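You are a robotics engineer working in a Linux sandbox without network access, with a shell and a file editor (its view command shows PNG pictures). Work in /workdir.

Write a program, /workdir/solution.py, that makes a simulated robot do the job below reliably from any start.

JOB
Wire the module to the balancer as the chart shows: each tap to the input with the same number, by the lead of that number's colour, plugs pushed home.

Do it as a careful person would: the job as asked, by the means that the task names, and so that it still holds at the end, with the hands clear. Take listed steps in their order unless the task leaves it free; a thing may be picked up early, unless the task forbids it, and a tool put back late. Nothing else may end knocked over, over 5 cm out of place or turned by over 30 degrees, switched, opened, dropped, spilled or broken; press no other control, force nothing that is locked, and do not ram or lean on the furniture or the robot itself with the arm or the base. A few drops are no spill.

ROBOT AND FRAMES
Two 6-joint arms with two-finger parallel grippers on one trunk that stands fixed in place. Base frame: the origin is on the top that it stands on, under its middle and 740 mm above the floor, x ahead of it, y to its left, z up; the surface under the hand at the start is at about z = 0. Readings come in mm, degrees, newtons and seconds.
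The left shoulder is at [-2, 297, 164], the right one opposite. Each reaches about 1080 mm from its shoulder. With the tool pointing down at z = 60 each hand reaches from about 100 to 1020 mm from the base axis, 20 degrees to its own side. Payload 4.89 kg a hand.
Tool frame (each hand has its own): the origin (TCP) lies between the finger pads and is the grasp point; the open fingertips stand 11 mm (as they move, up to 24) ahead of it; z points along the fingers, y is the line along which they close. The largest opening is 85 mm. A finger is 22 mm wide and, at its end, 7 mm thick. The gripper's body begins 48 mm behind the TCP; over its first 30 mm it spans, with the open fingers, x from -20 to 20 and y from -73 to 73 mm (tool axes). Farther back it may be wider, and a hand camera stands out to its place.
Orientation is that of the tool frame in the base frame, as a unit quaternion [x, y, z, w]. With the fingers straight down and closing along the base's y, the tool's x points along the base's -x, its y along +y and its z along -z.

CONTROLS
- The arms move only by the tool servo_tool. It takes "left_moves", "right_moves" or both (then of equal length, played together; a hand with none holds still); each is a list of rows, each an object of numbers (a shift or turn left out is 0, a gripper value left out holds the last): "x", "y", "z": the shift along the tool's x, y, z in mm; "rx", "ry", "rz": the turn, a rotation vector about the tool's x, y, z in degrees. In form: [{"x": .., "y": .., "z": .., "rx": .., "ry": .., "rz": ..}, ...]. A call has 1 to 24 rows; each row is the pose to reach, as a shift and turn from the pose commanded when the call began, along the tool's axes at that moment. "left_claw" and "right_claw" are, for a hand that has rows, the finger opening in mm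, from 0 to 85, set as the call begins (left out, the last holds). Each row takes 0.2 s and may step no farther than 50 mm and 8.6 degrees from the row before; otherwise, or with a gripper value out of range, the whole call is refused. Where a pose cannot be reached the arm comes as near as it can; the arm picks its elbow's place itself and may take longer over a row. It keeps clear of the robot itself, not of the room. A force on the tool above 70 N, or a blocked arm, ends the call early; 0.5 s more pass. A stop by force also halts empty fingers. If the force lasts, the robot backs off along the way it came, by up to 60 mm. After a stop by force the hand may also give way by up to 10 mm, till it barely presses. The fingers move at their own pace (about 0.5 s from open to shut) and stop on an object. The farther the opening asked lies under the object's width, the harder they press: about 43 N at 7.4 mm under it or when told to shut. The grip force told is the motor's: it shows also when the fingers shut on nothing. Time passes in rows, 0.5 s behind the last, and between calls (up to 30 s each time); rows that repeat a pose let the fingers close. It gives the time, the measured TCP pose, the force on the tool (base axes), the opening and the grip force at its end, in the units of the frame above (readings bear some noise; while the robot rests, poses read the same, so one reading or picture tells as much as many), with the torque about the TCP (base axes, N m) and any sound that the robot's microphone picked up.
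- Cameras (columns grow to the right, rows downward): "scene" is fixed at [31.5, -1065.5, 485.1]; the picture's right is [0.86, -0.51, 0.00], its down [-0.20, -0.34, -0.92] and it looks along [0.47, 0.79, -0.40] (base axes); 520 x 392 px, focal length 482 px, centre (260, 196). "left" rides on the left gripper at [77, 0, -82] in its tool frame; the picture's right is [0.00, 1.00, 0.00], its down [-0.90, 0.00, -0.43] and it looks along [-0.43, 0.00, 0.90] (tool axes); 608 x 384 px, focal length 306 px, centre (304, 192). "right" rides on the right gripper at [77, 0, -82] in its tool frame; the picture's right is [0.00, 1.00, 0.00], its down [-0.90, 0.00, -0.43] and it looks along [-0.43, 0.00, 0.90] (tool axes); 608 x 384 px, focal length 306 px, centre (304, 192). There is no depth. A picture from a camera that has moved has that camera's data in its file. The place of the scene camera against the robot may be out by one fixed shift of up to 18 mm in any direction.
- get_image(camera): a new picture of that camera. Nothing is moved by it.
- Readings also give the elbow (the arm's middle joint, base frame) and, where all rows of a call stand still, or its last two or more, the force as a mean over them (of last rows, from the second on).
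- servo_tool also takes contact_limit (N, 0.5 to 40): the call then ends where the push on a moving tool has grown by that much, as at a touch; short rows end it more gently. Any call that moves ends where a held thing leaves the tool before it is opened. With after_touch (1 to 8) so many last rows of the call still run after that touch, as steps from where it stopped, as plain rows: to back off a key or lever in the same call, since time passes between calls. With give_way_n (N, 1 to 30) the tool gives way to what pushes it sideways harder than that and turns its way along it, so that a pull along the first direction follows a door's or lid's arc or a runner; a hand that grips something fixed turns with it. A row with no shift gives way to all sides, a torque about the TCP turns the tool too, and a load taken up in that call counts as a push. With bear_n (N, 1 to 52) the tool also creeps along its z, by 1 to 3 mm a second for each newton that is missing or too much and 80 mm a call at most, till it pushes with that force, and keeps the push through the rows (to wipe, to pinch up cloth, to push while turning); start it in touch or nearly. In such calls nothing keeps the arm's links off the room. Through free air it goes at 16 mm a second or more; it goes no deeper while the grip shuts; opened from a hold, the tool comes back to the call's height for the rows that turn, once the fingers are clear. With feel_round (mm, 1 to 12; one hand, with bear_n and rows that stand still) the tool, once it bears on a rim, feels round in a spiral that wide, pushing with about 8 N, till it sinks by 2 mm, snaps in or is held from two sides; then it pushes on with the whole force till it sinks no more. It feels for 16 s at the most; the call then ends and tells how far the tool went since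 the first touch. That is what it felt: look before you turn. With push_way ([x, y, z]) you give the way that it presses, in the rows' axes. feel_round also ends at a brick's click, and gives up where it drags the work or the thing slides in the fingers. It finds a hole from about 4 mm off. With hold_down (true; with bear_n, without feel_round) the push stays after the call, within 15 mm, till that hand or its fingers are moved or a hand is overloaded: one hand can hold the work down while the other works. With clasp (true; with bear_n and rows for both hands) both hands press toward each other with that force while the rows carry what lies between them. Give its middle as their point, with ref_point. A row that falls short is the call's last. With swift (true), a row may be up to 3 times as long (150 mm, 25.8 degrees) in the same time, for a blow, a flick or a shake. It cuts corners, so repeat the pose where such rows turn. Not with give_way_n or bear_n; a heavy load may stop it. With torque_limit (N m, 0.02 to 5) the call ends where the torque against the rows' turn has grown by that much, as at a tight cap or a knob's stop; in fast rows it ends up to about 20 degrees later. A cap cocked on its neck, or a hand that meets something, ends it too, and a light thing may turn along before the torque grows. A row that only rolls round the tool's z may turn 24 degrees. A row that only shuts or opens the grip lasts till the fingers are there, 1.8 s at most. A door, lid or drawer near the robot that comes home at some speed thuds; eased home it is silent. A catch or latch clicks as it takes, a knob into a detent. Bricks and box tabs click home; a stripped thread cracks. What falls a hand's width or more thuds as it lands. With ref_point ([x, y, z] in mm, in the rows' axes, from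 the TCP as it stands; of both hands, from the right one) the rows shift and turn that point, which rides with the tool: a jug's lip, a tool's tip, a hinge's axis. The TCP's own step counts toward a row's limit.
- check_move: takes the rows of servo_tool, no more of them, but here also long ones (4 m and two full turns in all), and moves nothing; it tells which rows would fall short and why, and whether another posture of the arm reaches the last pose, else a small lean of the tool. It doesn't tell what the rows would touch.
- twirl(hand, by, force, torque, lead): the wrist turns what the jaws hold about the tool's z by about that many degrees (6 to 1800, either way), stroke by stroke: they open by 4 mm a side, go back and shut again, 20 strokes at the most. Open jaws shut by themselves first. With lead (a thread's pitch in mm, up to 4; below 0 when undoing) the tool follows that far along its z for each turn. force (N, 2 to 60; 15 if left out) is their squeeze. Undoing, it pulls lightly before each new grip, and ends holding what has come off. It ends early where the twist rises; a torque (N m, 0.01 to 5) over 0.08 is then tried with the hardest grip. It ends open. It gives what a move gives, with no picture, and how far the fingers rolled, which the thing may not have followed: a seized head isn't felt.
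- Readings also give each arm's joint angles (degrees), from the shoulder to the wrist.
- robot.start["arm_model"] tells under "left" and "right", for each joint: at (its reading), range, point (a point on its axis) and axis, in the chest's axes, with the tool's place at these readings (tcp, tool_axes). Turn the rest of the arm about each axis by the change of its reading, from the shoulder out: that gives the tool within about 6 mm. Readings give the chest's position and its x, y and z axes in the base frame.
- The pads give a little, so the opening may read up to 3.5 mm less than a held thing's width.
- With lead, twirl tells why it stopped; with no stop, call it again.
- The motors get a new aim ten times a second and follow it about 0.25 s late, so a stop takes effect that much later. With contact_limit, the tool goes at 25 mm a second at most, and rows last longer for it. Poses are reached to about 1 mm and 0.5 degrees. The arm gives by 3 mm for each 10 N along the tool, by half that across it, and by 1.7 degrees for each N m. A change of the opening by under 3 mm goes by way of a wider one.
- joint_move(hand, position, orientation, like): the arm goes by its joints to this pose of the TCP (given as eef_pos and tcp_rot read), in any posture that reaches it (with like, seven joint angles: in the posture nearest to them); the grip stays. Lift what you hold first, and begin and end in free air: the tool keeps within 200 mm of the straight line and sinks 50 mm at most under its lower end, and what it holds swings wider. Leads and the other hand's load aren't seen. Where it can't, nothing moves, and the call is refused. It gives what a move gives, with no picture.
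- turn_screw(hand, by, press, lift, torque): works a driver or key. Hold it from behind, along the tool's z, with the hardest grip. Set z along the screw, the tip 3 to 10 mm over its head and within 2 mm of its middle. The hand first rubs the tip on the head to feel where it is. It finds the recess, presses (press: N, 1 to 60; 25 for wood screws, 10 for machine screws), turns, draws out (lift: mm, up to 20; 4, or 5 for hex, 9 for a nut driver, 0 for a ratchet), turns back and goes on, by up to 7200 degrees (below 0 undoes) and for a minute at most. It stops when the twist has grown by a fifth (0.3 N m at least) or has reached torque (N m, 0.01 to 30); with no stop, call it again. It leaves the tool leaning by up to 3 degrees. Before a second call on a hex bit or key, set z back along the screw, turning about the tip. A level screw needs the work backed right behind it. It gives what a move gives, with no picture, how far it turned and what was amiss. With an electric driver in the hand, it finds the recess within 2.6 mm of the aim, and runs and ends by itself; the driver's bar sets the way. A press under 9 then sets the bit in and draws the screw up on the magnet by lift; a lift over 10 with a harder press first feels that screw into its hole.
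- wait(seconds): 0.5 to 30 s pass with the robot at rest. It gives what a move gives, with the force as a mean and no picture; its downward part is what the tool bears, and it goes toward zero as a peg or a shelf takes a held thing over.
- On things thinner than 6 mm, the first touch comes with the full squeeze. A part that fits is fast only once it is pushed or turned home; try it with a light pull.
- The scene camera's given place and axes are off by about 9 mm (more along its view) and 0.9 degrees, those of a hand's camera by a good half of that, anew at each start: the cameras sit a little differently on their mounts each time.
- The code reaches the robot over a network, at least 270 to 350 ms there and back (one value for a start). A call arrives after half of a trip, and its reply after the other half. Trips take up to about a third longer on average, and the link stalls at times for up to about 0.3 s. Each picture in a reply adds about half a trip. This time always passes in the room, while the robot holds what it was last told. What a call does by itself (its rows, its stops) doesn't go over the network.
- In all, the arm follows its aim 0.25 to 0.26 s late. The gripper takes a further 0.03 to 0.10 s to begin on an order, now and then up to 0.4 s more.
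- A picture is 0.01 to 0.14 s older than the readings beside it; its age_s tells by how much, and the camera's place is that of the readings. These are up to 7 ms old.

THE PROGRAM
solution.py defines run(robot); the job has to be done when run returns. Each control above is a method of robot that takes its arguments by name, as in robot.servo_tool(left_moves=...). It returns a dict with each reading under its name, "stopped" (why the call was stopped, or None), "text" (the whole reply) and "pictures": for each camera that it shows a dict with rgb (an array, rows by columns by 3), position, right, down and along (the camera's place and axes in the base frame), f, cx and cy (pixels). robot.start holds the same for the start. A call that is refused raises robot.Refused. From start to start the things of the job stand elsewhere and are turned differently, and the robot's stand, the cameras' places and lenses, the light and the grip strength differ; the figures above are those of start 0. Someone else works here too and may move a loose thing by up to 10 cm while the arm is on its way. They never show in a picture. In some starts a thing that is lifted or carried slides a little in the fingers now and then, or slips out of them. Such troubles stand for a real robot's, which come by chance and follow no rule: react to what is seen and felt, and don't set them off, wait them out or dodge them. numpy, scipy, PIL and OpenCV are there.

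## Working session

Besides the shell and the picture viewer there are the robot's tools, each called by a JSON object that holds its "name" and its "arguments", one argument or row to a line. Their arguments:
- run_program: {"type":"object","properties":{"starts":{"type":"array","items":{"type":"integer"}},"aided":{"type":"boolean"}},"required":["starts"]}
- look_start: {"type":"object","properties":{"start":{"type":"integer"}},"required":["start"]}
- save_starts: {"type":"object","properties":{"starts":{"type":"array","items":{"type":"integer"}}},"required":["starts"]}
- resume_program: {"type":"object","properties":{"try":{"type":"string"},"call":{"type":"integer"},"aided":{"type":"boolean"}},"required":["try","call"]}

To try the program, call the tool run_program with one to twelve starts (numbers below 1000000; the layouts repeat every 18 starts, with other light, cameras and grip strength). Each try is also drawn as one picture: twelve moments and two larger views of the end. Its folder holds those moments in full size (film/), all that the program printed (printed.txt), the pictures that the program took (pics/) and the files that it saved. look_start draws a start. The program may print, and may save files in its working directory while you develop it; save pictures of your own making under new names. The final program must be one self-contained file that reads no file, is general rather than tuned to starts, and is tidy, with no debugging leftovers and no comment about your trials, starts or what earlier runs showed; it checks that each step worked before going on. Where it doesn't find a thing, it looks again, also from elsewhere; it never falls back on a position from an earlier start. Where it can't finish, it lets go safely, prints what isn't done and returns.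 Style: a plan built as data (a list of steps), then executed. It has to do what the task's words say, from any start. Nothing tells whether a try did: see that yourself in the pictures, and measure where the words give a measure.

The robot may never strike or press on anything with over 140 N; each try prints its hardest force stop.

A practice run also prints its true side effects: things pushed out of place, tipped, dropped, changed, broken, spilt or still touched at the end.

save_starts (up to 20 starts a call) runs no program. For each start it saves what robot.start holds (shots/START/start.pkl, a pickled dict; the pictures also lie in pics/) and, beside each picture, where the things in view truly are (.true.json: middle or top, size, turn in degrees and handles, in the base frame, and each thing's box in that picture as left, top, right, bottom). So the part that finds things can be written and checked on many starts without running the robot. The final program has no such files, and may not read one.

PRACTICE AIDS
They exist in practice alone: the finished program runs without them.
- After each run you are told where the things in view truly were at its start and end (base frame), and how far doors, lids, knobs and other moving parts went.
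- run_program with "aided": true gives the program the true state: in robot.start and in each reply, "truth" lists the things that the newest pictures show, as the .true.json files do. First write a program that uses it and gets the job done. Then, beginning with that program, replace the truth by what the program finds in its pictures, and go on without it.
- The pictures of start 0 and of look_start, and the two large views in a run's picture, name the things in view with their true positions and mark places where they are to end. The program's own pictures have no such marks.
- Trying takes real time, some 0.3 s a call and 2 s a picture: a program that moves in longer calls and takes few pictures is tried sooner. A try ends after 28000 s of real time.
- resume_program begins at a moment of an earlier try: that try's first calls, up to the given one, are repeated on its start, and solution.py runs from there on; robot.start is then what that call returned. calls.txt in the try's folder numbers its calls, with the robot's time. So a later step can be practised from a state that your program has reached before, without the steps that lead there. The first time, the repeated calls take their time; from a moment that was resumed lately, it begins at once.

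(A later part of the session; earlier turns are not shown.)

```bash
cd /workdir && cat src_v4/p7_grasp.py && cat src_v4/p8_hands.py | head -200
```

```text
# ---------------------------------------------------------------- grasps

TIP = fingertip(0)
WIDTHS = {"top": (11.3, 14.0), "pin": (2.6, 5.2), "body": (10.5, 19.0), "lead": (0.7, 7.5),
          "ends": (29.0, 36.0), "sides": (11.3, 13.8)}
OPENINGS = {"ends": 40, "sides": 22}
Grasp = namedtuple("Grasp", "merit kind hand T opening")
Course = namedtuple("Course", "far_end start bend")


def clutter(views, T, colour, reach):
    """Points on leads and other plugs within reach of this plug, and which of them have its colour."""
    shape = (reach + 1, reach + 1, reach // 3 + 15)
    corner = np.array([T[0, 3] - reach, T[1, 3] - reach, max(T[2, 3] - shape[2], 2)])
    cells = np.indices(shape, np.int16).reshape(3, -1).T
    parts = [Box(T, 2 * BODY + 2), Box(T @ pose([0, 0, 25]), [6, 6, 21])]
    for view in views:
        painted = view.shares[..., :BACKDROP].max(axis=2) > 50
        cells = np.vstack([some[view.sample(painted, view.project(corner + 2 * some)) | ~view.sees(corner + 2 * some, 0)]
                           for some in np.array_split(cells, len(cells) // 50000 + 1)])
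    alive, votes = np.ones((len(cells), 8), bool), np.zeros((len(cells), 8), np.int8)
    for view in views:
        points = corner + 2 * cells
        shares = view.shares[..., :8].copy()
        shares[..., PAINT_INDEX["yellow"]] += view.shares[..., PAINT_INDEX["gold"]]
        shares = cv2.morphologyEx(shares, cv2.MORPH_OPEN, np.ones((3, 3), np.uint8))
        pixels = view.project(points)
        body, pin = (part.hit(view.eye, points - view.eye)[0] for part in parts)
        seen = view.sees(points, 0) & (np.minimum(body, pin) > 1)
        alive &= ~seen[:, None] | (view.sample(shares, pixels) > 100)
        telling = np.tile(seen[:, None], 8)
        telling[:, PAINT_INDEX["white"]] &= np.isinf(view.sample(view.known_depth, pixels))
        telling[:, PAINT_INDEX["yellow"]] &= np.isinf(pin)
        telling[:, PAINT_INDEX[colour]] &= np.isinf(body)
        cells, alive, votes = (a[alive.any(axis=1)] for a in (cells, alive, votes + telling))
    points = corner + 2.0 * cells
    alive &= (votes >= 2) & (np.min([part.gap(points) for part in parts], axis=0) > 2)[:, None]
    for flags in alive.T:
        grid = np.zeros(shape, bool)
        grid[tuple(cells[flags].T)] = True
        lumps = ndimage.label(grid, np.ones((3, 3, 3)))[0][tuple(cells[flags].T)]
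        flags[flags] = np.bincount(lumps)[lumps] >= 16
    return points[alive.any(axis=1)], alive[alive.any(axis=1), PAINT_INDEX[colour]]


def lead_course(T, lead, far_end):
    """Where the plug's lead ends, its bearing a little way from the plug, and the angle between the two."""
    here, way = carry(T, LEAD_ROOT), T[:3, 0]
    for _ in range(7):
        offsets = lead - here
        lengths = np.linalg.norm(offsets, axis=1)
        ahead = offsets[(lengths > 6) & (lengths < 14) & (offsets @ way > 0.4 * lengths)]
        if len(ahead) >= 3:
            here, way = here + ahead.mean(axis=0), unit(ahead.mean(axis=0))
    run = (here - T[:3, 3] + 50 * way) * [1, 1, 0]
    start = bearing(run) if np.linalg.norm(run) > 25 else heading(T)
    if far_end is None:
        far_end = T[:3, 3] + turn(UP, start) @ [250, 0, 0]
    return Course(far_end, start, wrapped(start - bearing(far_end - T[:3, 3])))


def reaching(point, z, x, depth):
    """The tool pose whose fingertips reach this far past the point."""
    return pose(point + (depth - TIP) * unit(z), frame(z, x))


def top_grips(pitches=(0,), depths=(24,)):
    """Grips from behind on the narrow sides of the body, as tool poses in the plug's frame."""
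    return [reaching(np.array([0, 0, depth - 11 * abs(np.sin(np.radians(pitch))) - BODY[2]]), turn([0, 1, 0], pitch) @ UP,
                     np.array([side, 0.0, 0.0]), 0) for side in (-1, 1) for pitch in pitches for depth in depths]


def off_the_mat(tool, opening):
    """The tool pose, drawn back as far as it takes for the fingertips to clear the mat, and how far that is."""
    lowest = carry(tool, finger_points(opening))[:, 2].min()
    by = max(0.9 - lowest, 0) / max(-tool[2, 2], 0.1)
    return backed(tool, by), by


def grasp_options(T, lead, leaning):
    """Ways to take a plug, as (kind, tool pose, opening, cost); lead holds points on its lead."""
    pin, options = T[:3, 2], []
    for grip in top_grips((0, -16, 16, -32, 32), (24, 18, 14)):
        cost = 2.5 * (grip[0, 0] > 0) + 5 * abs(grip[0, 2]) + 0.2 * abs(grip[2, 3] + 16)
        options += [("top", T @ grip, opening, cost + 0.2 * (23 - opening)) for opening in (23, 19)]
    if abs(pin[2]) < 0.8:
        square, upright = frame(pin, -UP)[:, 0], np.degrees(np.arcsin(pin[2]))
        for roll, pitch in itertools.product((0, -12, 12, -25, 25, -40, 40), (0, upright, -14, 14, -28, 28)):
            z = turn(pin, roll) @ turn(np.cross(pin, square), pitch) @ square
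            for along, depth, opening in itertools.product((29, 31, 33), (3.5, 7), (17, 11)):
                tool, _ = off_the_mat(reaching(carry(T, [0, 0, along]), z, -pin, depth), opening)
                held = carry(inverse(tool) @ T, PIN_POINTS)
                hold = np.sort(np.minimum(TIP - held[:, 2], 5) * (np.abs(held[:, 0]) < 11.5))[-4:]
                if hold.min() > 1.6:
                    options.append(("pin", tool, opening, 6 + 0.04 * abs(pitch) + 0.5 * (along - 29) - 0.8 * hold.mean()
                                    + 0.25 * (17 - opening)))
    for axis, along, side, lean in itertools.product((0, 1), (0, -9), (-1, 1), (0, -30, 30)):
        if abs(T[2, axis]) < 0.6 and (axis, along) != (0, 0):
            z = turn(T[:3, axis], lean) @ frame(T[:3, axis], -UP)[:, 0]
            tool, by = off_the_mat(reaching(carry(T, [0, 0, along]), z, side * np.cross(T[:3, axis], z), 5), 25)
            options += [("body", backed(tool, more), 25, 11 + 0.3 * (by + more)) for more in (0, 3) if by + more < 6]
    boot = carry(T, LEAD_ROOT)
    leans = [-UP] + [turn(UP, yaw) @ turn([0, 1, 0], 28) @ -UP for yaw in range(0, 360, 90) if leaning]
    _, firsts = np.unique(lead // 9, axis=0, return_index=True)
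    for point in lead[firsts]:
        near = lead[np.linalg.norm(lead - point, axis=1) < 9]
        if len(near) >= 10:
            point = near.mean(axis=0)
            _, extent, (way, *_) = np.linalg.svd(near - point, full_matrices=False)
            if extent[1] < 0.55 * extent[0]:
                for side, z, (depth, opening) in itertools.product((-1, 1), leans, ((9, 19), (7, 13), (3, 13))):
                    if abs(z @ way) < 0.8:
                        tool, by = off_the_mat(reaching(point, z, side * way, depth), opening)
                        cost = 12.5 + 0.06 * distance(point, boot) - 0.3 * (depth - by) - 0.1 * (opening - 13)
                        options.append(("lead", tool, opening, cost))
    return options


def face_options(T, kind, closing, middle, places, least):
    """Ways to close on two opposite faces of a plug's body, covering at least so much of each.

    The places are those of the fingertips: how far aside of the middle, and how far past it."""
    axis, options = np.abs(closing @ T[:3, :3]).argmax(), []
    cells, tip = (np.indices((12, 12)).reshape(2, -1).T - 5.5) / 6, fingertip(2 * BODY[axis])
    faces = carry(T, [np.insert(cells, axis, side, axis=1) * BODY for side in (-1, 1)])
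    middle = middle + closing * ((T[:3, 3] - middle) @ closing)
    for lean, side, (aside, depth) in itertools.product(range(-48, 49, 12), (-1, 1), places):
        z = turn(closing, lean) @ frame(closing, -UP)[:, 0]
        x = side * np.cross(closing, z)
        tool = reaching(middle + aside * x, z, x, depth + TIP - tip)
        local = carry(inverse(tool), faces)
        cover = np.mean((np.abs(local[..., 0]) < 11) & (local[..., 2] < tip), axis=1).min()
        if cover > least:
            off_root = abs(carry(inverse(tool) @ T, LEAD_ROOT)[0]) * (kind == "sides")
            options.append((kind, tool, OPENINGS[kind], 0.4 * off_root - 25 * cover + 60 * (1 - abs(closing @ T[:3, axis]))))
    return options


def end_options(T):
    """Ways to take a plug's body by its two ends, with one finger above its pin or beside it."""
    places = [(aside, -2.3) for aside in (0, -4, 4, -7, 7)] + list(itertools.product((-14, 14), (3, 7)))
    closings = [unit(T[:3, 2] * [1, 1, level]) for level in ((1, 0.5, 0) if -0.55 < T[2, 2] < -0.15 else (1,))]
    return [option for closing in closings for option in face_options(T, "ends", closing, carry(T, UP * BODY), places, 0.2)]


def side_options(T):
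    """Ways to take a plug's body deep between the fingers by its narrow sides."""
    return face_options(T, "sides", T[:3, 1], T[:3, 3], list(itertools.product((0, -4, 4), range(4, 17, 2))), 0.52)


@functools.cache
def finger_points(opening):
    """Points on the outside of both fingers (tool frame)."""
    cells = np.array(list(itertools.product((-1, 0, 1), (-1, 1), (-0.3, 0.3, 0.7, 1))))
    points = np.vstack([middle + cells * size / 2 for middle, size in list(finger_blocks(opening))[:2]])
    return np.vstack([points, points * [1, -1, 1]])


def rank_grasps(rig, T, options, points, own, most=300):
    """Those of the ways to take this plug that the hands can make, the best first; points lie on what is in the way."""
    things = [solid for solid in rig.solids if solid.gap(T[:3, 3]) < 200]
    plug = carry(T, np.vstack([np.mgrid[-1:1.1:0.5, -1:1.1:0.5, -1:1.1:0.25].reshape(3, -1).T * BODY, BOOT_POINTS[:4]]))
    rated = []
    apart = ~own | (Box(T @ pose([12, 0, BOOT_AT]), [16, 4, 4]).gap(points) > 5)
    points, own = points[apart], own[apart]
    for kind, tool, opening, cost in options:
        slant = np.degrees(np.arccos(np.clip(-tool[2, 2], -1, 1)))
        fingers = carry(tool, finger_points(opening))
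        room = min([thing.gap(fingers).min() for thing in things] + [9])
        if slant > 52 or fingers[:, 2].min() < 0.6 or room < 0.8:
            continue
        back = inverse(tool)
        if kind in ("pin", "lead"):
            body = carry(back, plug)
            if min(hand_gap(body, 4).min(), hand_gap(body, opening).min()) < 1.2:
                continue
        local = carry(back, points)
        local, same = (a[(np.abs(local[:, 0]) < 19) & (local[:, 2] < TIP + 4)] for a in (local, own))
        if kind == "lead":
            local = local[~same | (np.abs(local[:, 1]) > 5)]
        gaps = np.sort(np.append(hand_gap(local, opening), [9] * 5))
        caught = (np.abs(local[:, 0]) < 11.5) & (np.abs(local[:, 1]) < opening / 2) & (local[:, 2] < TIP - 0.5)
        merit = np.clip(gaps[4], 0, 3) + 1.2 * min(room, 3) - cost - 0.07 * slant
        merit -= 7 * min(np.sum(gaps < 0) / 25, 1.5) + 13 * min(caught.sum() / 16, 1)
        rated.append((merit, kind, tool, opening))
    rated = sorted(rated, key=lambda option: -option[0])
    grasps = []
    for hand, kind in itertools.product(HANDS, WIDTHS):
        best = [option for option in rated if option[1] == kind][:most]
        if best:
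            tools = np.array([option[2] for option in best])
            opening = OPENINGS.get(kind, 20)
            clear = np.all([rig.gap(hand, tools @ pose([0, 0, -by]), opening, -1) > 0 for by in (0, 25, 60)], axis=0)
            far = 0.004 * distance(T[:3, 3], SHOULDER * [1, -SIDE[hand], 0])
            grasps += [Grasp(merit - far, kind, hand, tool, opening)
                       for (merit, _, tool, opening), ok in zip(best, clear) if ok]
    return sorted(grasps, key=lambda grasp: -grasp.merit)


# ---------------------------------------------------------------- handling

PUSH_LIMIT, HOVER, RELEASE, WELCOME = 22.0, 66.0, 20.5, 30.0
HOME_WITHIN, INSERT_TRIES = 1.0, 5
SEAT_YAWS = (0, -12, 12, -35, 35, -60, 60, -90, 90, -120, 120, -145, 145, -168, 168, 180)
STROKES, STROKE_LENGTH, HARDEST_PULL = ((14, 4), (22, 4), (14, 7), (26, 7), (20, 10)), 68.0, 115.0
Seat = namedtuple("Seat", "cost yaw winding")


def swing(tool, root, stops):
    """Poses of a tool that carries the point root through these stops, and turns about it as they are turned."""
    return [T @ pose(-root) @ tool for A, B in itertools.pairwise([pose(root)] + stops) for T in straight(A, B, 3)]


class Hold:
    """A plug in a hand.  It keeps count of how far the plug's turns wind its lead round it, for a lead
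    that is wound by over half a turn gets under the plug and keeps it from going home."""

    def __init__(self, hand, kind, tool, T, course):
        self.hand, self.kind, self.tool, self.course = hand, kind, tool, course
        self.grip = inverse(tool) @ T
        if kind in PINCHED:
            middle, pin = PINCHED[kind].mean(axis=0), self.grip[:3, 2]
            boot = np.cross([0, np.sign(self.grip[1, 1]), 0], pin) if kind == "top" else self.grip[:3, 0]
            squared = frame(pin * [1, 0, 1], boot)
            self.grip = pose(carry(self.grip, middle) * [1, 0, 1] - squared @ middle, squared)

    def hang(self):
        """How much lead there is between the fingers and the plug."""
        return distance(self.grip[:3, 3], UP * TIP) if self.kind == "lead" else 0.0

    def winding(self, tools):
        """The winding in degrees with the hand at these poses; at 0 the boot points to the lead's far end."""
        (far_end, start, bend), first, plugs = self.course, self.tool @ self.grip, tools @ self.grip
        swing = wrist_yaw(self.hand, tools) - wrist_yaw(self.hand, self.tool)
        turned = swing + wrapped(heading(plugs) - heading(first) - swing)
        circled = wrapped(bearing(far_end - plugs[..., :3, 3]) - bearing(far_end - first[:3, 3]))
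        return bend + wrapped(heading(first) - start) + turned - circled

    def passed(self, tool, taking):
        """The other hand's hold once it has taken the plug over; the poses are of this hand and of that."""
        T = tool @ self.grip
        course = Course(self.course.far_end, heading(T), self.winding(tool)[0])
        return Hold(OTHER[self.hand], "top", taking, T, course)

    def best_seat(self, seats, shunned=()):
        """Of these yaws and tool poses, the one with the lead little wound and the boot toward the other box."""
        yaws, windings = seats[0], self.winding(seats[1])
        costs = np.minimum(np.abs(yaws), 90) / 18 + np.maximum(np.abs(windings) - 100, 0) / 12
        costs += sum(12 * (np.abs(windings - winding) < 65) for winding in shunned)
        return min(map(Seat, costs, yaws, windings))

    def passing_cost(self, tool, grip, seats):
        """What it costs to seat the plug if the other hand takes it over with this grip."""
        return self.passed(tool, tool @ self.grip @ grip).best_seat(seats).cost + 2.0 * (grip[0, 0] > 0)

    def offers(self, headings, slopes):
        """Axes of the plug that show its back to the other hand."""
        upright = frame(UP, self.grip[2, :3]).T
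        return [frame(turn(UP, 90 * SIDE[self.hand] + by) @ turn([0, 1, 0], slope) @ [1, 0, 0], -UP) @ upright
                for by in headings for slope in slopes]

    def fitting(self, takers, spare):
        """Those of the other hand's grips that leave this much room between the two hands."""
        giving, T = posture(self.hand, self.tool, 22), self.tool @ self.grip
        return [(grip, seats) for grip, seats in takers
                if hands_gap(giving, posture(OTHER[self.hand], T @ grip, WELCOME))[0] > spare]


class Handler:
    """Takes, passes, carries and seats one plug at a time."""

    def __init__(self, rig, bench):
        self.rig, self.bench = rig, bench
        self.hold = self.colour = None

    # -------- taking and letting go

    def plug(self):
        return self.rig.at[self.hold.hand] @ self.hold.grip

    def shut(self, hand, kind):
        low, high = WIDTHS[kind]
        return low < self.rig.claw(hand, 0) < high

    def holds(self):
        low, high = WIDTHS[self.hold.kind]
        return max(low - 0.5, 0.5) < self.rig.opening[self.hold.hand] < high + 1

    def check_hold(self):
        if not self.holds():
            raise Trouble(f"the plug slipped in the {self.hold.hand} hand")

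    def nudge(self, by, step=STEP_MM, **options):
        hand = self.hold.hand
        return self.rig.line(hand, shifted(self.rig.aim[hand], by), step, **options)

    def approach(self, hand, goal, slack):
        """Move in along the fingers, gently.  False if something was in the way."""
        rig = self.rig
        if rig.settle(hand, backed(goal, 16), 0.8, 7):
            for _ in range(2):
                short = (goal[:3, 3] - rig.at[hand][:3, 3]) @ goal[:3, 2]
                if short < 0.6 or not rig.line(hand, backed(rig.aim[hand], -short), 3.5, contact_limit=6):
                    break
        return distance(rig.at[hand][:3, 3], goal[:3, 3]) < slack

    def withdraw(self, hand, opening, by=55):
        self.rig.claw(hand, opening)
        self.rig.line(hand, backed(self.rig.aim[hand], by), 25)

    def seize(self, grasp, T, colour, course, anchor):
        """Close the fingers on the plug; anchor is where the other end of its lead is held fast, if it is."""
        rig, hand = self.rig, grasp.hand
        rig.park(OTHER[hand], [grasp.T, backed(grasp.T, 48)])
        rig.travel(hand, backed(grasp.T, 48), grasp.opening)
        if not self.approach(hand, grasp.T, {"pin": 3.5, "sides": 3.0}.get(grasp.kind, 6)):
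            self.withdraw(hand, grasp.opening)
            raise Trouble("the fingers met something on the way in")
        tool = rig.at[hand]
        if not self.shut(hand, grasp.kind):
            width = rig.opening[hand]
            self.withdraw(hand, max(grasp.opening, width + 5))
            raise Trouble(f"the fingers shut to {width} mm")
        self.hold, self.colour = Hold(hand, grasp.kind, tool, T, course), colour
        hang = self.hold.hang()
        rig.loads[hand] = Load(np.clip(hang, 25, 60), anchor, LEASH - 0.5 * hang)

    def lift(self):
        pin = self.plug()[:3, 2]
        risen = self.nudge(32 * (-pin if pin[2] < -0.9 and self.hold.kind == "top" else UP), 8, contact_limit=PUSH_LIMIT)
        self.check_hold()
        if not risen and self.rig.stopped:
            raise Trouble("the plug does not come up")

    def carry_to(self, goal):
        self.rig.travel(self.hold.hand, goal)
        self.check_hold()

    def measure(self, views):
        """Find anew how the plug sits in the fingers."""
        hold = self.hold
        grip, quality = fit_held(views, self.colour, self.rig.at[hold.hand], hold.grip, hold.kind)
        if quality < 0.2 and hold.kind == "pin":
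            raise Trouble("the plug is not seen in the hand")
        if quality > 0.1:
            hold.grip = grip

    def let_go(self, opening):
        hold, self.hold = self.hold, None
        del self.rig.loads[hold.hand]
        self.withdraw(hold.hand, max(opening, OPENINGS.get(hold.kind, 0)))

    def put_down(self, place, toward):
        """Lay the held plug on the mat at this place, with its lead running toward that point if the arm allows."""
        rig, hold = self.rig, self.hold
        hand, grip, hang, axes = hold.hand, hold.grip, hold.hang(), rig.aim[hold.hand][:3, :3]
        if hold.kind == "top":
            axes = turn(np.cross(UP, self.plug()[:3, 0]) @ axes[:, 1] * axes[:, 1], 35) @ axes
        points = np.vstack([finger_points(25)] + [carry(grip, OUTLINE)] * (hold.kind != "lead"))
        height = 3 + 5 * (hold.kind == "lead") - (points @ axes[2]).min()
        options = []
        for yaw in range(-150, 181, 30):
            turned = turn(UP, yaw) @ axes
            run = unit(turned @ (UP * TIP - grip[:3, 3] if hang else grip[:3, 0]) * [1, 1, 0])
            tool = pose((place - turned @ grip[:3, 3]) * [1, 1, 0] + UP * height, turned)
            above = shifted(tool, UP * max(70, hang + 20) - run * max(hang - 45, 0))
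            if rig.gap(hand, [tool, above], 25, 2).min() > 0:
                cost = 0.003 * abs(yaw) + 0.008 * abs(hold.winding(tool)[0]) - run @ unit((toward - place) * [1, 1, 0])
                options.append((cost, tool, above))
        for _, tool, above in sorted(options, key=lambda option: option[0]):
            with contextlib.suppress(NoWay):
                rig.park(OTHER[hand], [tool, above])
                self.carry_to(above)
                rig.line(hand, tool, 5, contact_limit=6)
                return self.let_go(25)
        raise NoWay("there is no way to lay the plug down")

    def give_up(self):
        """Lower whatever is held till it rests on something, and let it go."""
        rig, hand = self.rig, self.hold.hand
        if rig.opening[hand] > 0.5:
            other = rig.standing(OTHER[hand])
            way = [shifted(rig.aim[hand], UP * -by) for by in range(0, 300, 5)]
            way = list(itertools.takewhile(lambda T: rig.gap(hand, T, 25, 6, other)[0] > 0, way))
            if way:
                rig.play({hand: way}, contact_limit=5)
        self.let_go(25)

    # -------- plugs that are stuck

    def tow(self, stuck, side):
        """Walk the held plug outward, so that the lead drags its other plug from where it is stuck into the open."""
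        x, y = self.bench.rows["balancer"][:2]
        places = np.mgrid[-100:451:50, 250:701:50, 110:111].reshape(3, -1).T * [1, side, 1] + [x, y, 0]
        dragged = places + unit(stuck - places) * np.minimum(np.linalg.norm(stuck - places, axis=1), LEASH)[:, None]
        order = np.argsort(np.linalg.norm(dragged - [x + 95, y + side * 280, 0], axis=1))
        for place, yaw in itertools.product(places[order[:40]], (0, -45, 45)):
```

```bash
cd /workdir && sed -n 200,484p src_v4/p8_hands.py
```

```text
        for place, yaw in itertools.product(places[order[:40]], (0, -45, 45)):
            with contextlib.suppress(NoWay):
                return self.carry_to(pose(place, turn(UP, yaw) @ self.rig.aim[self.hold.hand][:3, :3]))

    def feasible(self, hand, path, opening):
        """The first poses of the path, as far as the hand can follow it and back away from there."""
        poses = np.array(path)
        gaps = np.minimum(*(self.rig.gap(hand, poses @ pose([0, 0, -by]), opening, -1) for by in (0, 50)))
        return path[:np.cumprod((gaps > 0) & (poses[:, 2, 2] < -0.4)).sum()]

    def mounting(self, hand, tool, T, strip):
        """Poses that swing a plug, held at T, round the root of its lead and onto the strip; and the degrees left over."""
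        root, boot = carry(T, LEAD_ROOT), T[:3, 0]
        goal = carry(strip.T, np.clip(carry(inverse(strip.T), root), [-16, -80, 7.5], [16, 80, 99]))
        angle, axis = max(np.degrees(np.arccos(-boot[2])) - 15, 0), np.cross(boot, -UP)
        path = swing(tool, root, [pose(goal, turn(axis, part * angle)) for part in (0.35, 1)])
        path = [tool] + self.feasible(hand, path, OPENINGS["ends"])
        return path, angle - angle_between(tool, path[-1])

    def squaring(self, hand, tool, T, strip):
        """Poses that swing a hand which holds a plug at T till its fingers close along the strip, or None."""
        root, closing, along = carry(T, LEAD_ROOT), tool[:3, 1], strip.T[:3, 1]
        goal, level = np.maximum(root + UP, [-np.inf, -np.inf, 20]), turn(np.cross(UP, closing), np.degrees(np.arcsin(closing[2])))
        off = wrapped(2 * (bearing(along) - bearing(closing))) / 2
        for spare, half_turn in itertools.product((0, 25), (0, 180)):
            by = off - np.sign(off) * half_turn
            path = swing(tool, root, [pose(goal, level), pose(goal, turn(UP, by - np.clip(by, -spare, spare)) @ level)])
            ends = [shifted(path[-1], way * 30 * along + UP * 8) for way in (-1, 1)]
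            if abs(by) < 130 and len(self.feasible(hand, path + ends, 14)) == len(path) + 2:
                return path
        return None

    def slacken(self, lowest):
        """Give way to the lead's pull, but not to below this height."""
        for _ in range(4):
            force, height = self.rig.force[self.hold.hand], self.rig.aim[self.hold.hand][2, 3]
            step = np.maximum(force / 2.2, [-np.inf, -np.inf, lowest - height])
            if np.linalg.norm(step) < 2.2:
                break
            self.nudge(step, 10)

    def comes_up(self, limit):
        """Whether the held plug can be lifted with less than this force; if not it is put back."""
        hand = self.hold.hand
        start = self.rig.aim[hand]
        risen = self.nudge(UP * 50, 2.2, contact_limit=limit)
        self.check_hold()
        if not risen:
            self.rig.line(hand, start, 10)
        return risen

    def set_on(self, strip):
        """Leave the held plug, whose lead is pinched in this strip, on top of it.  Gives its place."""
        hand = self.hold.hand
        self.rig.play({hand: self.mounting(hand, self.rig.aim[hand], self.plug(), strip)[0]}, contact_limit=20)
        place = self.plug()[:3, 3]
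        self.let_go(25)
        return place

    def work_free(self, strip, ways):
        """Draw a lead that is pinched in this strip out of it, by pulling its plug along the strip; slowly at first."""
        rig, hand = self.rig, self.hold.hand
        rig.play({hand: self.squaring(hand, rig.aim[hand], self.plug(), strip) or [rig.aim[hand]]}, contact_limit=25)
        lowest, rig.peak_force = rig.aim[hand][2, 3], 0.0
        for way, (slope, step) in itertools.product(ways, STROKES):
            self.check_hold()
            self.slacken(lowest)
            if abs(way @ rig.aim[hand][:3, 1]) < 0.7 or rig.peak_force > HARDEST_PULL:
                break
            goal = shifted(rig.aim[hand], STROKE_LENGTH * turn(np.cross(way, UP), slope) @ way)
            rig.play({hand: self.feasible(hand, straight(rig.aim[hand], goal, step), 14) or [rig.aim[hand]]})
            if self.holds() and np.linalg.norm(rig.force[hand]) < 10 and not rig.stopped and self.comes_up(15):
                return
        self.slacken(lowest)
        self.let_go(25)
        raise Trouble("its lead stays pinched in a strip")

    # -------- passing from hand to hand

    def seats(self, hand, grip, socket):
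        """The yaws at which this hand can seat a plug that it holds like this, and its poses there; or None."""
        yaws = np.array([yaw for yaw in SEAT_YAWS if self.bench.boot_has_room(socket, yaw)])
        tools = np.array([self.bench.seated(socket, yaw) for yaw in yaws]) @ inverse(grip)
        clear = np.all([self.rig.gap(hand, pose(UP * by) @ tools, RELEASE, 1) > 0 for by in (0, HOVER)], axis=0)
        return (yaws[clear], tools[clear]) if clear.any() else None

    def takers(self, hand, socket):
        """The grips from behind (tool in the plug's frame) with which this hand can seat the plug, with their seats."""
        ways = [(grip, self.seats(hand, inverse(grip), socket)) for grip in top_grips()]
        return [(grip, seats) for grip, seats in ways if seats is not None]

    def prospect(self, hold, socket, takers):
        """What it would cost to seat a plug from this hold; None if it would have to be laid down first."""
        if hold.kind == "top":
            seats = self.seats(hold.hand, hold.grip, socket)
            return seats and hold.best_seat(seats).cost
        takers = hold.fitting(takers, 2) if hold.kind == "pin" else []
        if not takers:
            return None
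        place = (hold.tool[:3, 3] + self.bench.seated(socket)[:3, 3]) / 2 * [1, 1, 0] + UP * 185
        tools = np.array([pose(place, axes) for axes in hold.offers((-30, 30), (45,))]) @ inverse(hold.grip)
        return min([hold.passing_cost(tool, *taker) for tool in tools[solve_arm(hold.hand, tools)[1] > 0]
                    for taker in takers], default=5.0)

    def meetings(self, socket):
        """Poses of the plug in the air at which the other hand can take it over, and its grips; the best first."""
        rig, hold = self.rig, self.hold
        giver, taker, anchor = hold.hand, OTHER[hold.hand], rig.loads[hold.hand].anchor
        target, here = self.bench.seated(socket)[:3, 3], self.plug()[:3, 3]
        places = np.mgrid[20:171:75, -300:301:60, 140:231:45].reshape(3, -1).T + self.bench.rows["balancer"] * [1, 1, 0]
        cost = np.linalg.norm(places - here, axis=1) + np.linalg.norm(places - target, axis=1) + 0.6 * places[:, 2]
        cost += 2 * np.maximum((places[:, 1] - target[1]) * np.sign(target[1] - here[1]), 0)
        usable = np.min([space.gap(places) for space in rig.loose], axis=0) > 55
        if anchor is not None:
            usable &= np.linalg.norm(places - anchor, axis=1) < LEASH - 45
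        found, takers = [], hold.fitting(self.takers(taker, socket), 0)
        offers, wrist = hold.offers(range(-60, 61, 20), (35, 45, 55)), rig.standing(giver).joints[0, 5]
        for k in [k for k in np.argsort(cost) if usable[k] and takers]:
            poses = np.array([pose(places[k], axes) for axes in offers])
            tools = poses @ inverse(hold.grip)
            giving, leaving = posture(giver, tools, 22), rig.gap(giver, tools @ pose([0, 0, -70]), 22)
            gaps = np.minimum(rig.gap(giver, tools, 22, 15), leaving)
            costs = cost[k] + 0.2 * np.abs(giving.joints[:, 5] - wrist) + 100 * np.abs(poses[:, 2, 2] + 0.707)
            for grip, seats in takers:
                room = np.min([gaps] + [rig.gap(taker, poses @ backed(grip, by), WELCOME, 15, giving) for by in (0, 75)], axis=0)
                options = [(costs[n] - 8 * min(room[n], 12) + 40 * hold.passing_cost(tools[n], grip, seats), poses[n], grip)
                           for n in np.flatnonzero(room > 0)]
                found += sorted(options, key=lambda option: option[0])[:1]
            if len(found) >= 12:
                break
        return [option[1:] for option in sorted(found, key=lambda option: option[0])]

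    def hand_over(self, socket):
        """Pass the plug, held by its pin, to the other hand, which takes it from behind."""
        tried = []
        for _ in range(6):
            for meeting, grip in self.meetings(socket):
                if all(distance(meeting[:3, 3], place) > 1 for place in tried):
                    tried.append(meeting[:3, 3])
                    with contextlib.suppress(NoWay):
                        self.carry_to(meeting @ inverse(self.hold.grip))
                        return self.receive(socket, grip)
                    break
        raise Trouble("the plug could not be handed over")

    def receive(self, socket, grip):
        rig, bench, hold = self.rig, self.bench, self.hold
        giver, taker = hold.hand, OTHER[hold.hand]
        views, takers, giving = [bench.look(giver)], self.takers(taker, socket), rig.standing(giver)
        for _ in range(3):
            standby = backed(self.plug() @ grip, 70)
            rig.travel(taker, standby, WELCOME)
            views.append(bench.look(taker))
            self.measure(views)
            T = self.plug()
            grips = [(hold.passing_cost(rig.at[giver], way, seats) + 0.03 * angle_between(T @ way, standby), way)
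                     for way, seats in takers
                     if rig.gap(taker, [T @ backed(way, by) for by in (0, 35, 70)], WELCOME, 5, giving).min() > -3]
            if not grips:
                raise NoWay("the other hand cannot reach the plug")
            grip = min(grips, key=lambda option: option[0])[1]
            if angle_between(T @ grip, standby) < 20:
                break
        else:
            rig.travel(taker, backed(T @ grip, 70), WELCOME)
        rig.line(taker, backed(T @ grip, 40), 20)
        reached = self.approach(taker, T @ grip, 5)
        taken = hold.passed(rig.at[giver], rig.at[taker])
        if not (reached and self.shut(taker, "top")):
            self.withdraw(taker, WELCOME, 70)
            self.check_hold()
            raise NoWay("the other hand did not get hold of the plug")
        self.hold, rig.loads[taker] = taken, rig.loads.pop(giver)
        self.withdraw(giver, 22, 70)
        self.check_hold()

    # -------- seating

    def height(self, home):
        return self.plug()[2, 3] - home[2, 3]

    def over(self, home, height):
        """The tool pose that holds the plug at this height above its home."""
        return shifted(home @ inverse(self.hold.grip), UP * height)

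    def inspect(self, socket):
        """Measure the grip, with the hand's own camera and from the side.  Gives the row of sockets as seen, or None."""
        bench, hand, T = self.bench, self.hold.hand, self.plug()
        views = [bench.look(hand)]
        with contextlib.suppress(Trouble):
            views.append(bench.near_look(OTHER[hand], carry(T, [0, 0, 25]),
                                         lambda ways: 80 * np.minimum(np.abs(ways @ T[:3, 1]), 0.78), 200.0))
        rows = [bench.row_seen(view, socket.box) for view in views]
        row = next((row for row in rows if row is not None), None)
        for view, own in zip(views, rows):
            if own is not None:
                view.move(bench.seated(socket, 0, row)[:3, 3] - bench.seated(socket, 0, own)[:3, 3])
        self.measure(views)
        if socket.box == "module":
            bench.follow_module(views)
        return row

    def gauge(self, socket, home):
        """Touch the box beside the socket with the pin, to learn just how far it stands out.  False if it is held up."""
        rig, hold = self.rig, self.hold
        beside = shifted(self.over(home, PIN_LENGTH + 5), -10 * self.bench.seated(socket)[:3, 0])
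        if rig.gap(hold.hand, self.over(home, 0), RELEASE, -9, rig.standing(OTHER[hold.hand]))[0] < 0:
            rig.park(OTHER[hold.hand], [self.over(home, 0)])
        if not rig.line(hold.hand, beside, contact_limit=CARRY_LIMIT):
            return False
        self.nudge(UP * -11, 1.5, contact_limit=5)
        error = self.height(home) - PIN_LENGTH
        if rig.stopped and -3 < error < 4:
            hold.grip = inverse(rig.at[hold.hand]) @ shifted(self.plug(), UP * -error)
        self.nudge(UP * 4)
        return True

    def push_in(self, home):
        """Lower the pin into the socket and push; if it binds, let the plug right itself and push again."""
        rig, hand = self.rig, self.hold.hand
        if not rig.settle(hand, self.over(home, PIN_LENGTH + 3), 0.55, CARRY_LIMIT):
            return
        self.nudge(UP * -10.5, 2, contact_limit=6)
        if self.height(home) > PIN_LENGTH - 4:
            self.nudge(UP * 2)
            rig.play({hand: [rig.aim[hand]] * 2}, bear_n=16, feel_round=4, push_way=list(-rig.aim[hand][2, :3]))
        if self.height(home) < PIN_LENGTH - 4:
            self.nudge(UP * -(self.height(home) + 10), 3, contact_limit=PUSH_LIMIT)
        if 3.3 < self.height(home) < 9:
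            rig.claw(hand, 17)
            rig.claw(hand, 0)
            self.nudge(UP * -(self.height(home) + 10), 3, contact_limit=PUSH_LIMIT)
        self.check_hold()

    def brush(self, socket, home):
        """Draw the plug out and sweep round the socket with its pin, to push aside a lead that lies there."""
        rig, hand = self.rig, self.hold.hand
        self.nudge(UP * (PIN_LENGTH + 5 - self.height(home)), 4)
        if rig.settle(hand, self.over(home, PIN_LENGTH + 1.2), 0.55, CARRY_LIMIT):
            middle, axes = rig.aim[hand], self.bench.seated(socket)[:3, :3]
            spiral = [shifted(middle, axes @ (turn(UP, 30 * k)[0] * [14, 8, 0]) * min(k / 8, 1)) for k in range(1, 22)]
            rig.play({hand: spiral + [middle]}, contact_limit=6)

    def insert(self, socket):
        """Carry the plug, held from behind, to its socket and push it home.  If a lead gets under it, it is
        drawn out and tried at another yaw; in the end it is left standing in the socket as far as it goes."""
        rig, bench, hold, shunned = self.rig, self.bench, self.hold, []
        for tries_left in range(INSERT_TRIES)[::-1]:
            seats = self.seats(hold.hand, hold.grip, socket)
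            if seats is None:
                raise Trouble(f"the {hold.hand} hand cannot reach the socket")
            seat = hold.best_seat(seats, shunned)
            home = bench.seated(socket, seat.yaw)
            rig.park(OTHER[hold.hand], [self.over(home, 0), self.over(home, 80)])
            self.carry_to(self.over(home, HOVER))
            home = bench.seated(socket, seat.yaw, self.inspect(socket))
            if distance(home[:2, 3], self.plug()[:2, 3]) > 25:
                continue
            if self.gauge(socket, home):
                self.push_in(home)
            if HOME_WITHIN < self.height(home) < 5:
                if shunned:
                    self.brush(socket, home)
                    self.push_in(home)
                shunned.append(seat.winding)
            if self.height(home) < (HOME_WITHIN if tries_left else 9):
                return self.let_go(RELEASE)
            self.nudge(UP * (HOVER - self.height(home)), 6)
            self.check_hold()
        raise Trouble("the plug does not go in")

    def press(self, socket):
        """Push on the back of the plug in this socket with shut fingers.  Gives its height above its home."""
        rig, home = self.rig, self.bench.seated(socket)
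        for hand, side in itertools.product(hands_for(home[:3, 3]), (-1, 1)):
            tool = reaching(carry(home, -UP * BODY[2]), -UP, side * home[:3, 0], 0)
            if rig.gap(hand, [tool, backed(tool, 40)], 0, 1).min() > 0:
                rig.park(OTHER[hand], [tool, backed(tool, 40)])
                rig.travel(hand, backed(tool, 40), 0)
                rig.settle(hand, backed(tool, 18), 1.2, PUSH_LIMIT)
                rig.line(hand, backed(tool, -11), 3, contact_limit=PUSH_LIMIT)
                height = rig.at[hand][2, 3] - tool[2, 3]
                rig.line(hand, backed(tool, 50), 25)
                return height
        raise Trouble("no hand can press the plug")
```

```bash
cd /workdir && cat src_v4/p9_job.py; for f in p1_body p2_rig p3_view p4_paint p5_bench p6_plug; do diff src/$f.py src_v4/$f.py; done
```

```text
# ---------------------------------------------------------------- the job

ORDER = (4, 3, 2, 1, 5, 6, 7, 8)
ROUNDS, MOST_TUGS = 4, 4
Step = namedtuple("Step", "title action arguments tries")
Find = namedtuple("Find", "point socket mate anchor")


class Lead:
    """One lead: its sockets, its colour, and what has been tried on it."""

    def __init__(self, number, colour):
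        self.sockets, self.colour = [Socket(box, number) for box in SOCKET_TOP], colour
        self.side = 1 if number < 4 else -1
        self.failures, self.places, self.hints = [], [], []
        self.stuck, self.pinched, self.tugs = None, None, 0

    def setbacks(self, point):
        """The tool poses that have failed on the plug at this point."""
        return [tool for place, tool in self.failures if distance(place, point) < 25]

    def repeats(self, point, grasp):
        """How often much the same grasp has failed on the plug at this point."""
        return sum(distance(grasp.T[:3, 3], tool[:3, 3]) < 10 and angle_between(grasp.T, tool) < 20
                   for tool in self.setbacks(point))


class Job:
    def __init__(self, robot):
        self.rig = Rig(robot)
        self.bench = Bench(self.rig)
        self.handler = Handler(self.rig, self.bench)
        self.leads, self.views, self.verified = [], [], set()

    def find_boxes(self):
        if not self.bench.tables:
            self.bench.find_boxes()

    def read_chart(self):
        if not self.bench.tables:
            raise Trouble("the boxes have not been found")
        if not self.leads:
            self.leads = [Lead(number, colour) for number, colour in enumerate(self.bench.read_chart())]

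    def open_sockets(self, lead):
        return [socket for socket in lead.sockets if socket not in self.bench.plugged]

    def place(self, socket):
        return self.bench.seated(socket)[:3, 3]

    def loose(self, point):
        return all(distance(point, self.place(socket)) > 18 for socket in self.bench.plugged)

    def standing(self, point, slack):
        """Whether a plug with its middle here stands in a hole or a socket."""
        holes = np.vstack([self.bench.holes()] + [self.bench.sockets(box) for box in SOCKET_TOP])
        return np.linalg.norm(holes + UP * BODY[2] - point, axis=1).min() < slack

    def surveys(self, lead):
        """Sets of pictures in which the lead's plugs may show: first its side of the bench, then farther afield."""
        bench, (x, y) = self.bench, self.bench.rows["balancer"][:2]
        for side, eyes in ((lead.side, [(70, 260, 0), (260, 260, 8)]), (lead.side, [(90, 60, 0), (250, 60, 5), (-20, 100, -12)]),
                           (lead.side, [(-10, 330, -15), (130, 470, 0), (300, 420, 15)]), (-lead.side, [(70, 260, 0), (260, 260, 8)])):
            poses = [looking(np.array([x + ahead, y + side * aside, 390]), lean) for ahead, aside, lean in eyes]
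            for hand in HANDS[::side]:
                self.rig.park(OTHER[hand], poses)
                self.views = bench.try_looks(hand, poses)
                if self.views:
                    yield self.views
                    break

    def candidates(self, lead, views):
        """Places where a loose plug of this lead seems to be, the one to take first at the front."""
        bench, sockets = self.bench, self.open_sockets(lead)
        points = lead.hints + bench.standing_spots(views, lead.colour)
        points += [spot for spot, _ in bench.spots(views, lead.colour)
                   if self.loose(spot) and all(distance(spot, point) > 35 for point in points)]
        if len(sockets) == 1:
            anchor = self.place(next(socket for socket in lead.sockets if socket not in sockets))
            return [Find(point, sockets[0], anchor, anchor) for point in points if distance(point, anchor) < LEASH + 70][:4]
        options = []
        for rank, point in enumerate(points[:4]):
            other = points[0 if rank else min(1, len(points) - 1)]
            mate = None if other is point else other
            anchor = mate if self.standing(other, 14) else None
            cramped = min(thing.gap(point) for thing in bench.things()[:2]) < 60 or self.strip_beside(point) is not None
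            cost = 400 * len(lead.setbacks(point)) + 1000 * (rank > 1) - 150 * self.standing(point, 14) - 200 * cramped
            cost -= 300 * (rank < len(lead.hints))
            pulls = [max(distance(other, self.place(socket)) - 270, 0) * (1 if anchor is None else 5)
                     + 0.3 * abs(point[0] - self.place(socket)[0]) - 1000 * (distance(point, self.place(socket)) < 14)
                     for socket in sockets]
            options.append((cost + min(pulls), Find(point, sockets[np.argmin(pulls)], mate, anchor)))
        return [find for _, find in sorted(options, key=lambda option: option[0])]

    def study(self, lead, point):
        """Look closely at a place.  Gives the pose of the lead's plug there and the pictures, or None."""
        bench, views, standing = self.bench, [], self.standing(point, 1)
        for count in range(1, 6):
            views.append(bench.close_look(point, views))
            if count > 1 and not standing:
                spots = [spot for spot, _ in bench.spots(views, lead.colour, 2)
                         if distance(spot[:2], point[:2]) < 60 and self.loose(spot)]
                if not spots and count > 2:
                    return None
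                point = spots[0] if spots else point
            if count > 2:
                holes = np.vstack([bench.holes()] + [self.place(socket) - UP * BODY[2] for socket in self.open_sockets(lead)])
                fit = fit_plug(views, lead.colour, point, bench.things(), bench.strips(), holes)
                quality = fit.quality + 0.28 * (self.standing(fit.T[:3, 3], 4) and fit.T[2, 2] < -0.95)
                if quality < 0.4 or not self.loose(fit.T[:3, 3]):
                    return None
                if quality > 0.5 and (fit.lead > 0.025 or count == 5):
                    return fit.T, views
        return None

    def finds(self, lead):
        """Places worth a close look, survey after survey; a plug that is known to be stuck comes last."""
        seen, stuck = [], []
        for count, views in enumerate(self.surveys(lead)):
            if count == 0:
                self.bench.follow_module(views)
            for find in self.candidates(lead, views):
                if all(distance(find.point, point) > 20 for point in seen):
                    seen.append(find.point)
                    if lead.stuck is not None and distance(find.point, lead.stuck) < 40:
                        stuck.append(find)
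                    else:
                        yield find
        yield from stuck

    def locate(self, lead):
        """Find a loose plug of the lead.  Gives its pose, the close pictures of it, and what was found from afar."""
        for find in self.finds(lead):
            with contextlib.suppress(Trouble):
                found = self.study(lead, find.point)
                if found is not None:
                    return *found, find
        self.call_for_tow(lead, np.mean([self.place(socket) for socket in lead.sockets], axis=0) * [1, 1, 0])
        raise Trouble("no loose plug of it was found")

    def call_for_tow(self, lead, point):
        """Have the lead's other plug taken next, out of its socket if need be, to drag this one into the open."""
        lead.stuck = point
        for socket in lead.sockets:
            if self.bench.plugged.pop(socket, None):
                lead.hints = [self.place(socket)]

    def choose(self, lead, T, views, find):
        """The best grasp, the lead's course, and whether the plug can go to the socket without being laid down."""
        handler, point, best = self.handler, T[:3, 3], (-np.inf, None, None, False)
        in_reach = find.anchor is None or distance(find.anchor, self.place(find.socket) + UP * 70) < LEASH
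        takers = {hand: handler.takers(OTHER[hand], find.socket) for hand in HANDS}
        for reach, leaning, most in ((60, False, 80), (120, True, 300)):
            points, own = clutter(views, T, lead.colour, reach)
            course = lead_course(T, points[own], find.mate)
            for grasp in rank_grasps(self.rig, T, grasp_options(T, points[own], leaning), points, own, most):
                if grasp.merit <= best[0]:
                    break
                hold = Hold(grasp.hand, grasp.kind, grasp.T, T, course)
                seating = handler.prospect(hold, find.socket, takers[grasp.hand]) if in_reach else None
                if seating is None:
                    cost = 9 * (grasp.kind in PINCHED)
                else:
                    cost = 0.7 * min(seating, 9) + 3 * len(lead.setbacks(point))
                option = (grasp.merit - cost - 3 * lead.repeats(point, grasp), grasp, course, seating is not None)
                best = max(best, option, key=lambda option: option[0])
            if best[0] > -11:
                break
        return best[1:]

    @contextlib.contextmanager
    def attempt(self, lead, point, grasp):
        """If what follows goes wrong, note the grasp as a failure and lay the plug down if it is still held."""
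        try:
            yield
        except Trouble:
            lead.failures.append((point, grasp.T))
            if self.handler.hold is not None and self.handler.holds():
                with contextlib.suppress(Trouble):
                    self.lay_down(lead, point)
            raise

    def connect(self, lead, T, views, find):
        """Take a loose plug of the lead and seat it or, if it lies badly, lay it down in a better place."""
        handler, point = self.handler, T[:3, 3]
        grasp, course, direct = self.choose(lead, T, views, find)
        if grasp is None or len(lead.setbacks(point)) % 4 == 3:
            lead.failures.append((point, T))
            self.call_for_tow(lead, point)
            raise Trouble("its plug cannot be taken where it lies")
        towing = lead.stuck is not None and distance(lead.stuck, point) > 40 and len(self.open_sockets(lead)) == 2
        with self.attempt(lead, point, grasp):
            handler.seize(grasp, T, lead.colour, course, None if towing else find.anchor)
            handler.lift()
            if towing:
                handler.tow(lead.stuck, lead.side)
            lead.stuck = None
            if not direct:
                return self.lay_down(lead, point)
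            if grasp.kind == "pin":
                handler.hand_over(find.socket)
            handler.insert(find.socket)
            self.bench.plugged[find.socket] = lead.colour

    def lay_down(self, lead, origin):
        handler, hand = self.handler, self.handler.hold.hand
        load = self.rig.loads[hand]
        for place in self.bench.free_places(self.views, lead.colour, origin, load, hand, lead.places + [origin]):
            with contextlib.suppress(NoWay):
                handler.put_down(place, origin if load.anchor is None else load.anchor)
                lead.places.append(place)
                lead.hints = [place + UP * 4]
                return
        raise Trouble("there is no place to lay the plug down")

    def strip_beside(self, point):
        """The strip on or against which a plug with its middle here lies, if any."""
        strip = min(self.bench.strips(), key=lambda strip: strip.gap(point))
        return strip if strip.gap(point) < 18 and not self.standing(point, 5) else None

    def seems_pinched(self, lead, T):
        """Whether the plug lies at a strip, and its boot points into the strip or it has not come away before."""
        point, strip = T[:3, 3], self.strip_beside(T[:3, 3])
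        known = lead.pinched is not None and distance(lead.pinched, point) < 35
        return strip is not None and bool(known or strip.gap(carry(T, LEAD_ROOT)) < 1 or lead.setbacks(point))

    def ways_along(self, lead, strip, point):
        """The directions along the strip in which no plug stands near this point."""
        standing = [spot for other in self.leads if self.open_sockets(other)
                    for spot in self.bench.standing_spots(self.views, other.colour) if distance(spot, point) > 20]
        outward = strip.T[:3, 1] * np.sign(carry(inverse(strip.T), point)[1]) * (-1) ** lead.tugs
        return [way for way in (outward, -outward) if all(distance(spot, point + 55 * way) > 62 for spot in standing)]

    def freeing_grasp(self, lead, T, strip, points, own):
        """A grasp that is firm enough to pull the plug along the strip, or else one to set it on the strip, or None."""
        handler, rated = self.handler, []
        for grasp in rank_grasps(self.rig, T, side_options(T), points, own)[:60]:
            if handler.squaring(grasp.hand, grasp.T, T, strip):
                rated.append((grasp.merit + 12, grasp))
        for grasp in rank_grasps(self.rig, T, end_options(T), points, own, 500)[:150]:
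            rated.append((grasp.merit - 0.25 * handler.mounting(grasp.hand, grasp.T, T, strip)[1], grasp))
        return max(rated, key=lambda option: option[0] - 5 * lead.repeats(T[:3, 3], option[1]), default=(0, None))[1]

    def free(self, lead, T, views, find):
        """Work a pinched lead loose and lay its plug down, or take the plug one step toward that."""
        handler, point = self.handler, T[:3, 3]
        strip, (points, own) = self.strip_beside(point), clutter(views, T, lead.colour, 60)
        fitted, T = T, min((T @ roll for roll in LOOK_ALIKE_TURNS[:4]), key=lambda T: max(strip.gap(carry(T, LEAD_ROOT)), 5))
        grasp = self.freeing_grasp(lead, T, strip, points, own)
        if grasp is None:
            return self.connect(lead, fitted, views, find)
        with self.attempt(lead, point, grasp):
            handler.seize(grasp, T, lead.colour, lead_course(T, points[own], find.mate), find.anchor)
            if not handler.comes_up(7):
                if grasp.kind == "ends":
                    lead.failures.append((point, grasp.T))
                    lead.hints = [handler.set_on(strip)]
                    return
                ways = self.ways_along(lead, strip, point)
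                lead.tugs += 1
                handler.work_free(strip, ways)
            lead.pinched, lead.tugs = None, 0
            self.lay_down(lead, point)

    def wire(self, number, hard_cases):
        """Seat both plugs of a lead.  One that is pinched in a strip is a hard case, left till the strips are clear."""
        if not self.leads:
            raise Trouble("the chart has not been read")
        lead = self.leads[number - 1]
        for _ in range(8):
            if not self.open_sockets(lead) or lead.pinched is not None and not (hard_cases and lead.tugs < MOST_TUGS):
                return
            T, views, find = self.locate(lead)
            self.verified = {socket for socket in self.verified if abs(socket.number - number + 1) > 1}
            if self.seems_pinched(lead, T):
                lead.pinched, lead.hints = T[:3, 3], [T[:3, 3]]
                if hard_cases:
                    self.free(lead, T, views, find)
            else:
                lead.hints = []
                self.connect(lead, T, views, find)
        if self.open_sockets(lead):
            raise Trouble("its plug does not come to lie well")

    def check(self):
        """Press on the seated plugs; one that is missing or not home counts as loose again."""
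        sockets = sorted(set(self.bench.plugged) - self.verified)
        if sockets:
            self.bench.find_module_again()
        for socket in sockets:
            height = self.handler.press(socket)
            if -3.5 < height < HOME_WITHIN:
                self.verified.add(socket)
            else:
                del self.bench.plugged[socket]
                self.leads[socket.number].hints += [self.place(socket)] * bool(height > 0)

    def retire(self):
        for hand in HANDS:
            self.rig.travel(hand, PARKING[hand][0], 85)

    def undone(self):
        if not self.leads:
            return ["all of the wiring"]
        return [f"{lead.colour} lead to the {socket.box}" for lead in self.leads for socket in self.open_sockets(lead)]

    def execute(self, step):
        for _ in range(step.tries):
            try:
                return step.action(self, *step.arguments)
            except Trouble as trouble:
                print(f"{step.title}: {trouble}")
                if self.handler.hold is not None:
                    with contextlib.suppress(Trouble):
                        self.handler.give_up()


def run(robot):
    plan = [Step("find the boxes", Job.find_boxes, (), 2), Step("read the chart", Job.read_chart, (), 2)]
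    plan += [Step(f"wire lead {number}", Job.wire, (number, hard_cases), 5)
             for hard_cases in (False, True) for number in ORDER]
    plan += [Step("press every plug home", Job.check, (), 2), Step("clear the hands", Job.retire, (), 3)]
    job = Job(robot)
    for _ in range(ROUNDS):
        for step in plan:
            job.execute(step)
        if not job.undone():
            print("All eight leads are wired.")
            return
    print("Not done:", ", ".join(job.undone()))
11d10
< BOOT_FOOT, BOOT_END = np.array([BODY[0], 0.0, BOOT_AT]), np.array([21.0, 0.0, BOOT_AT])
```

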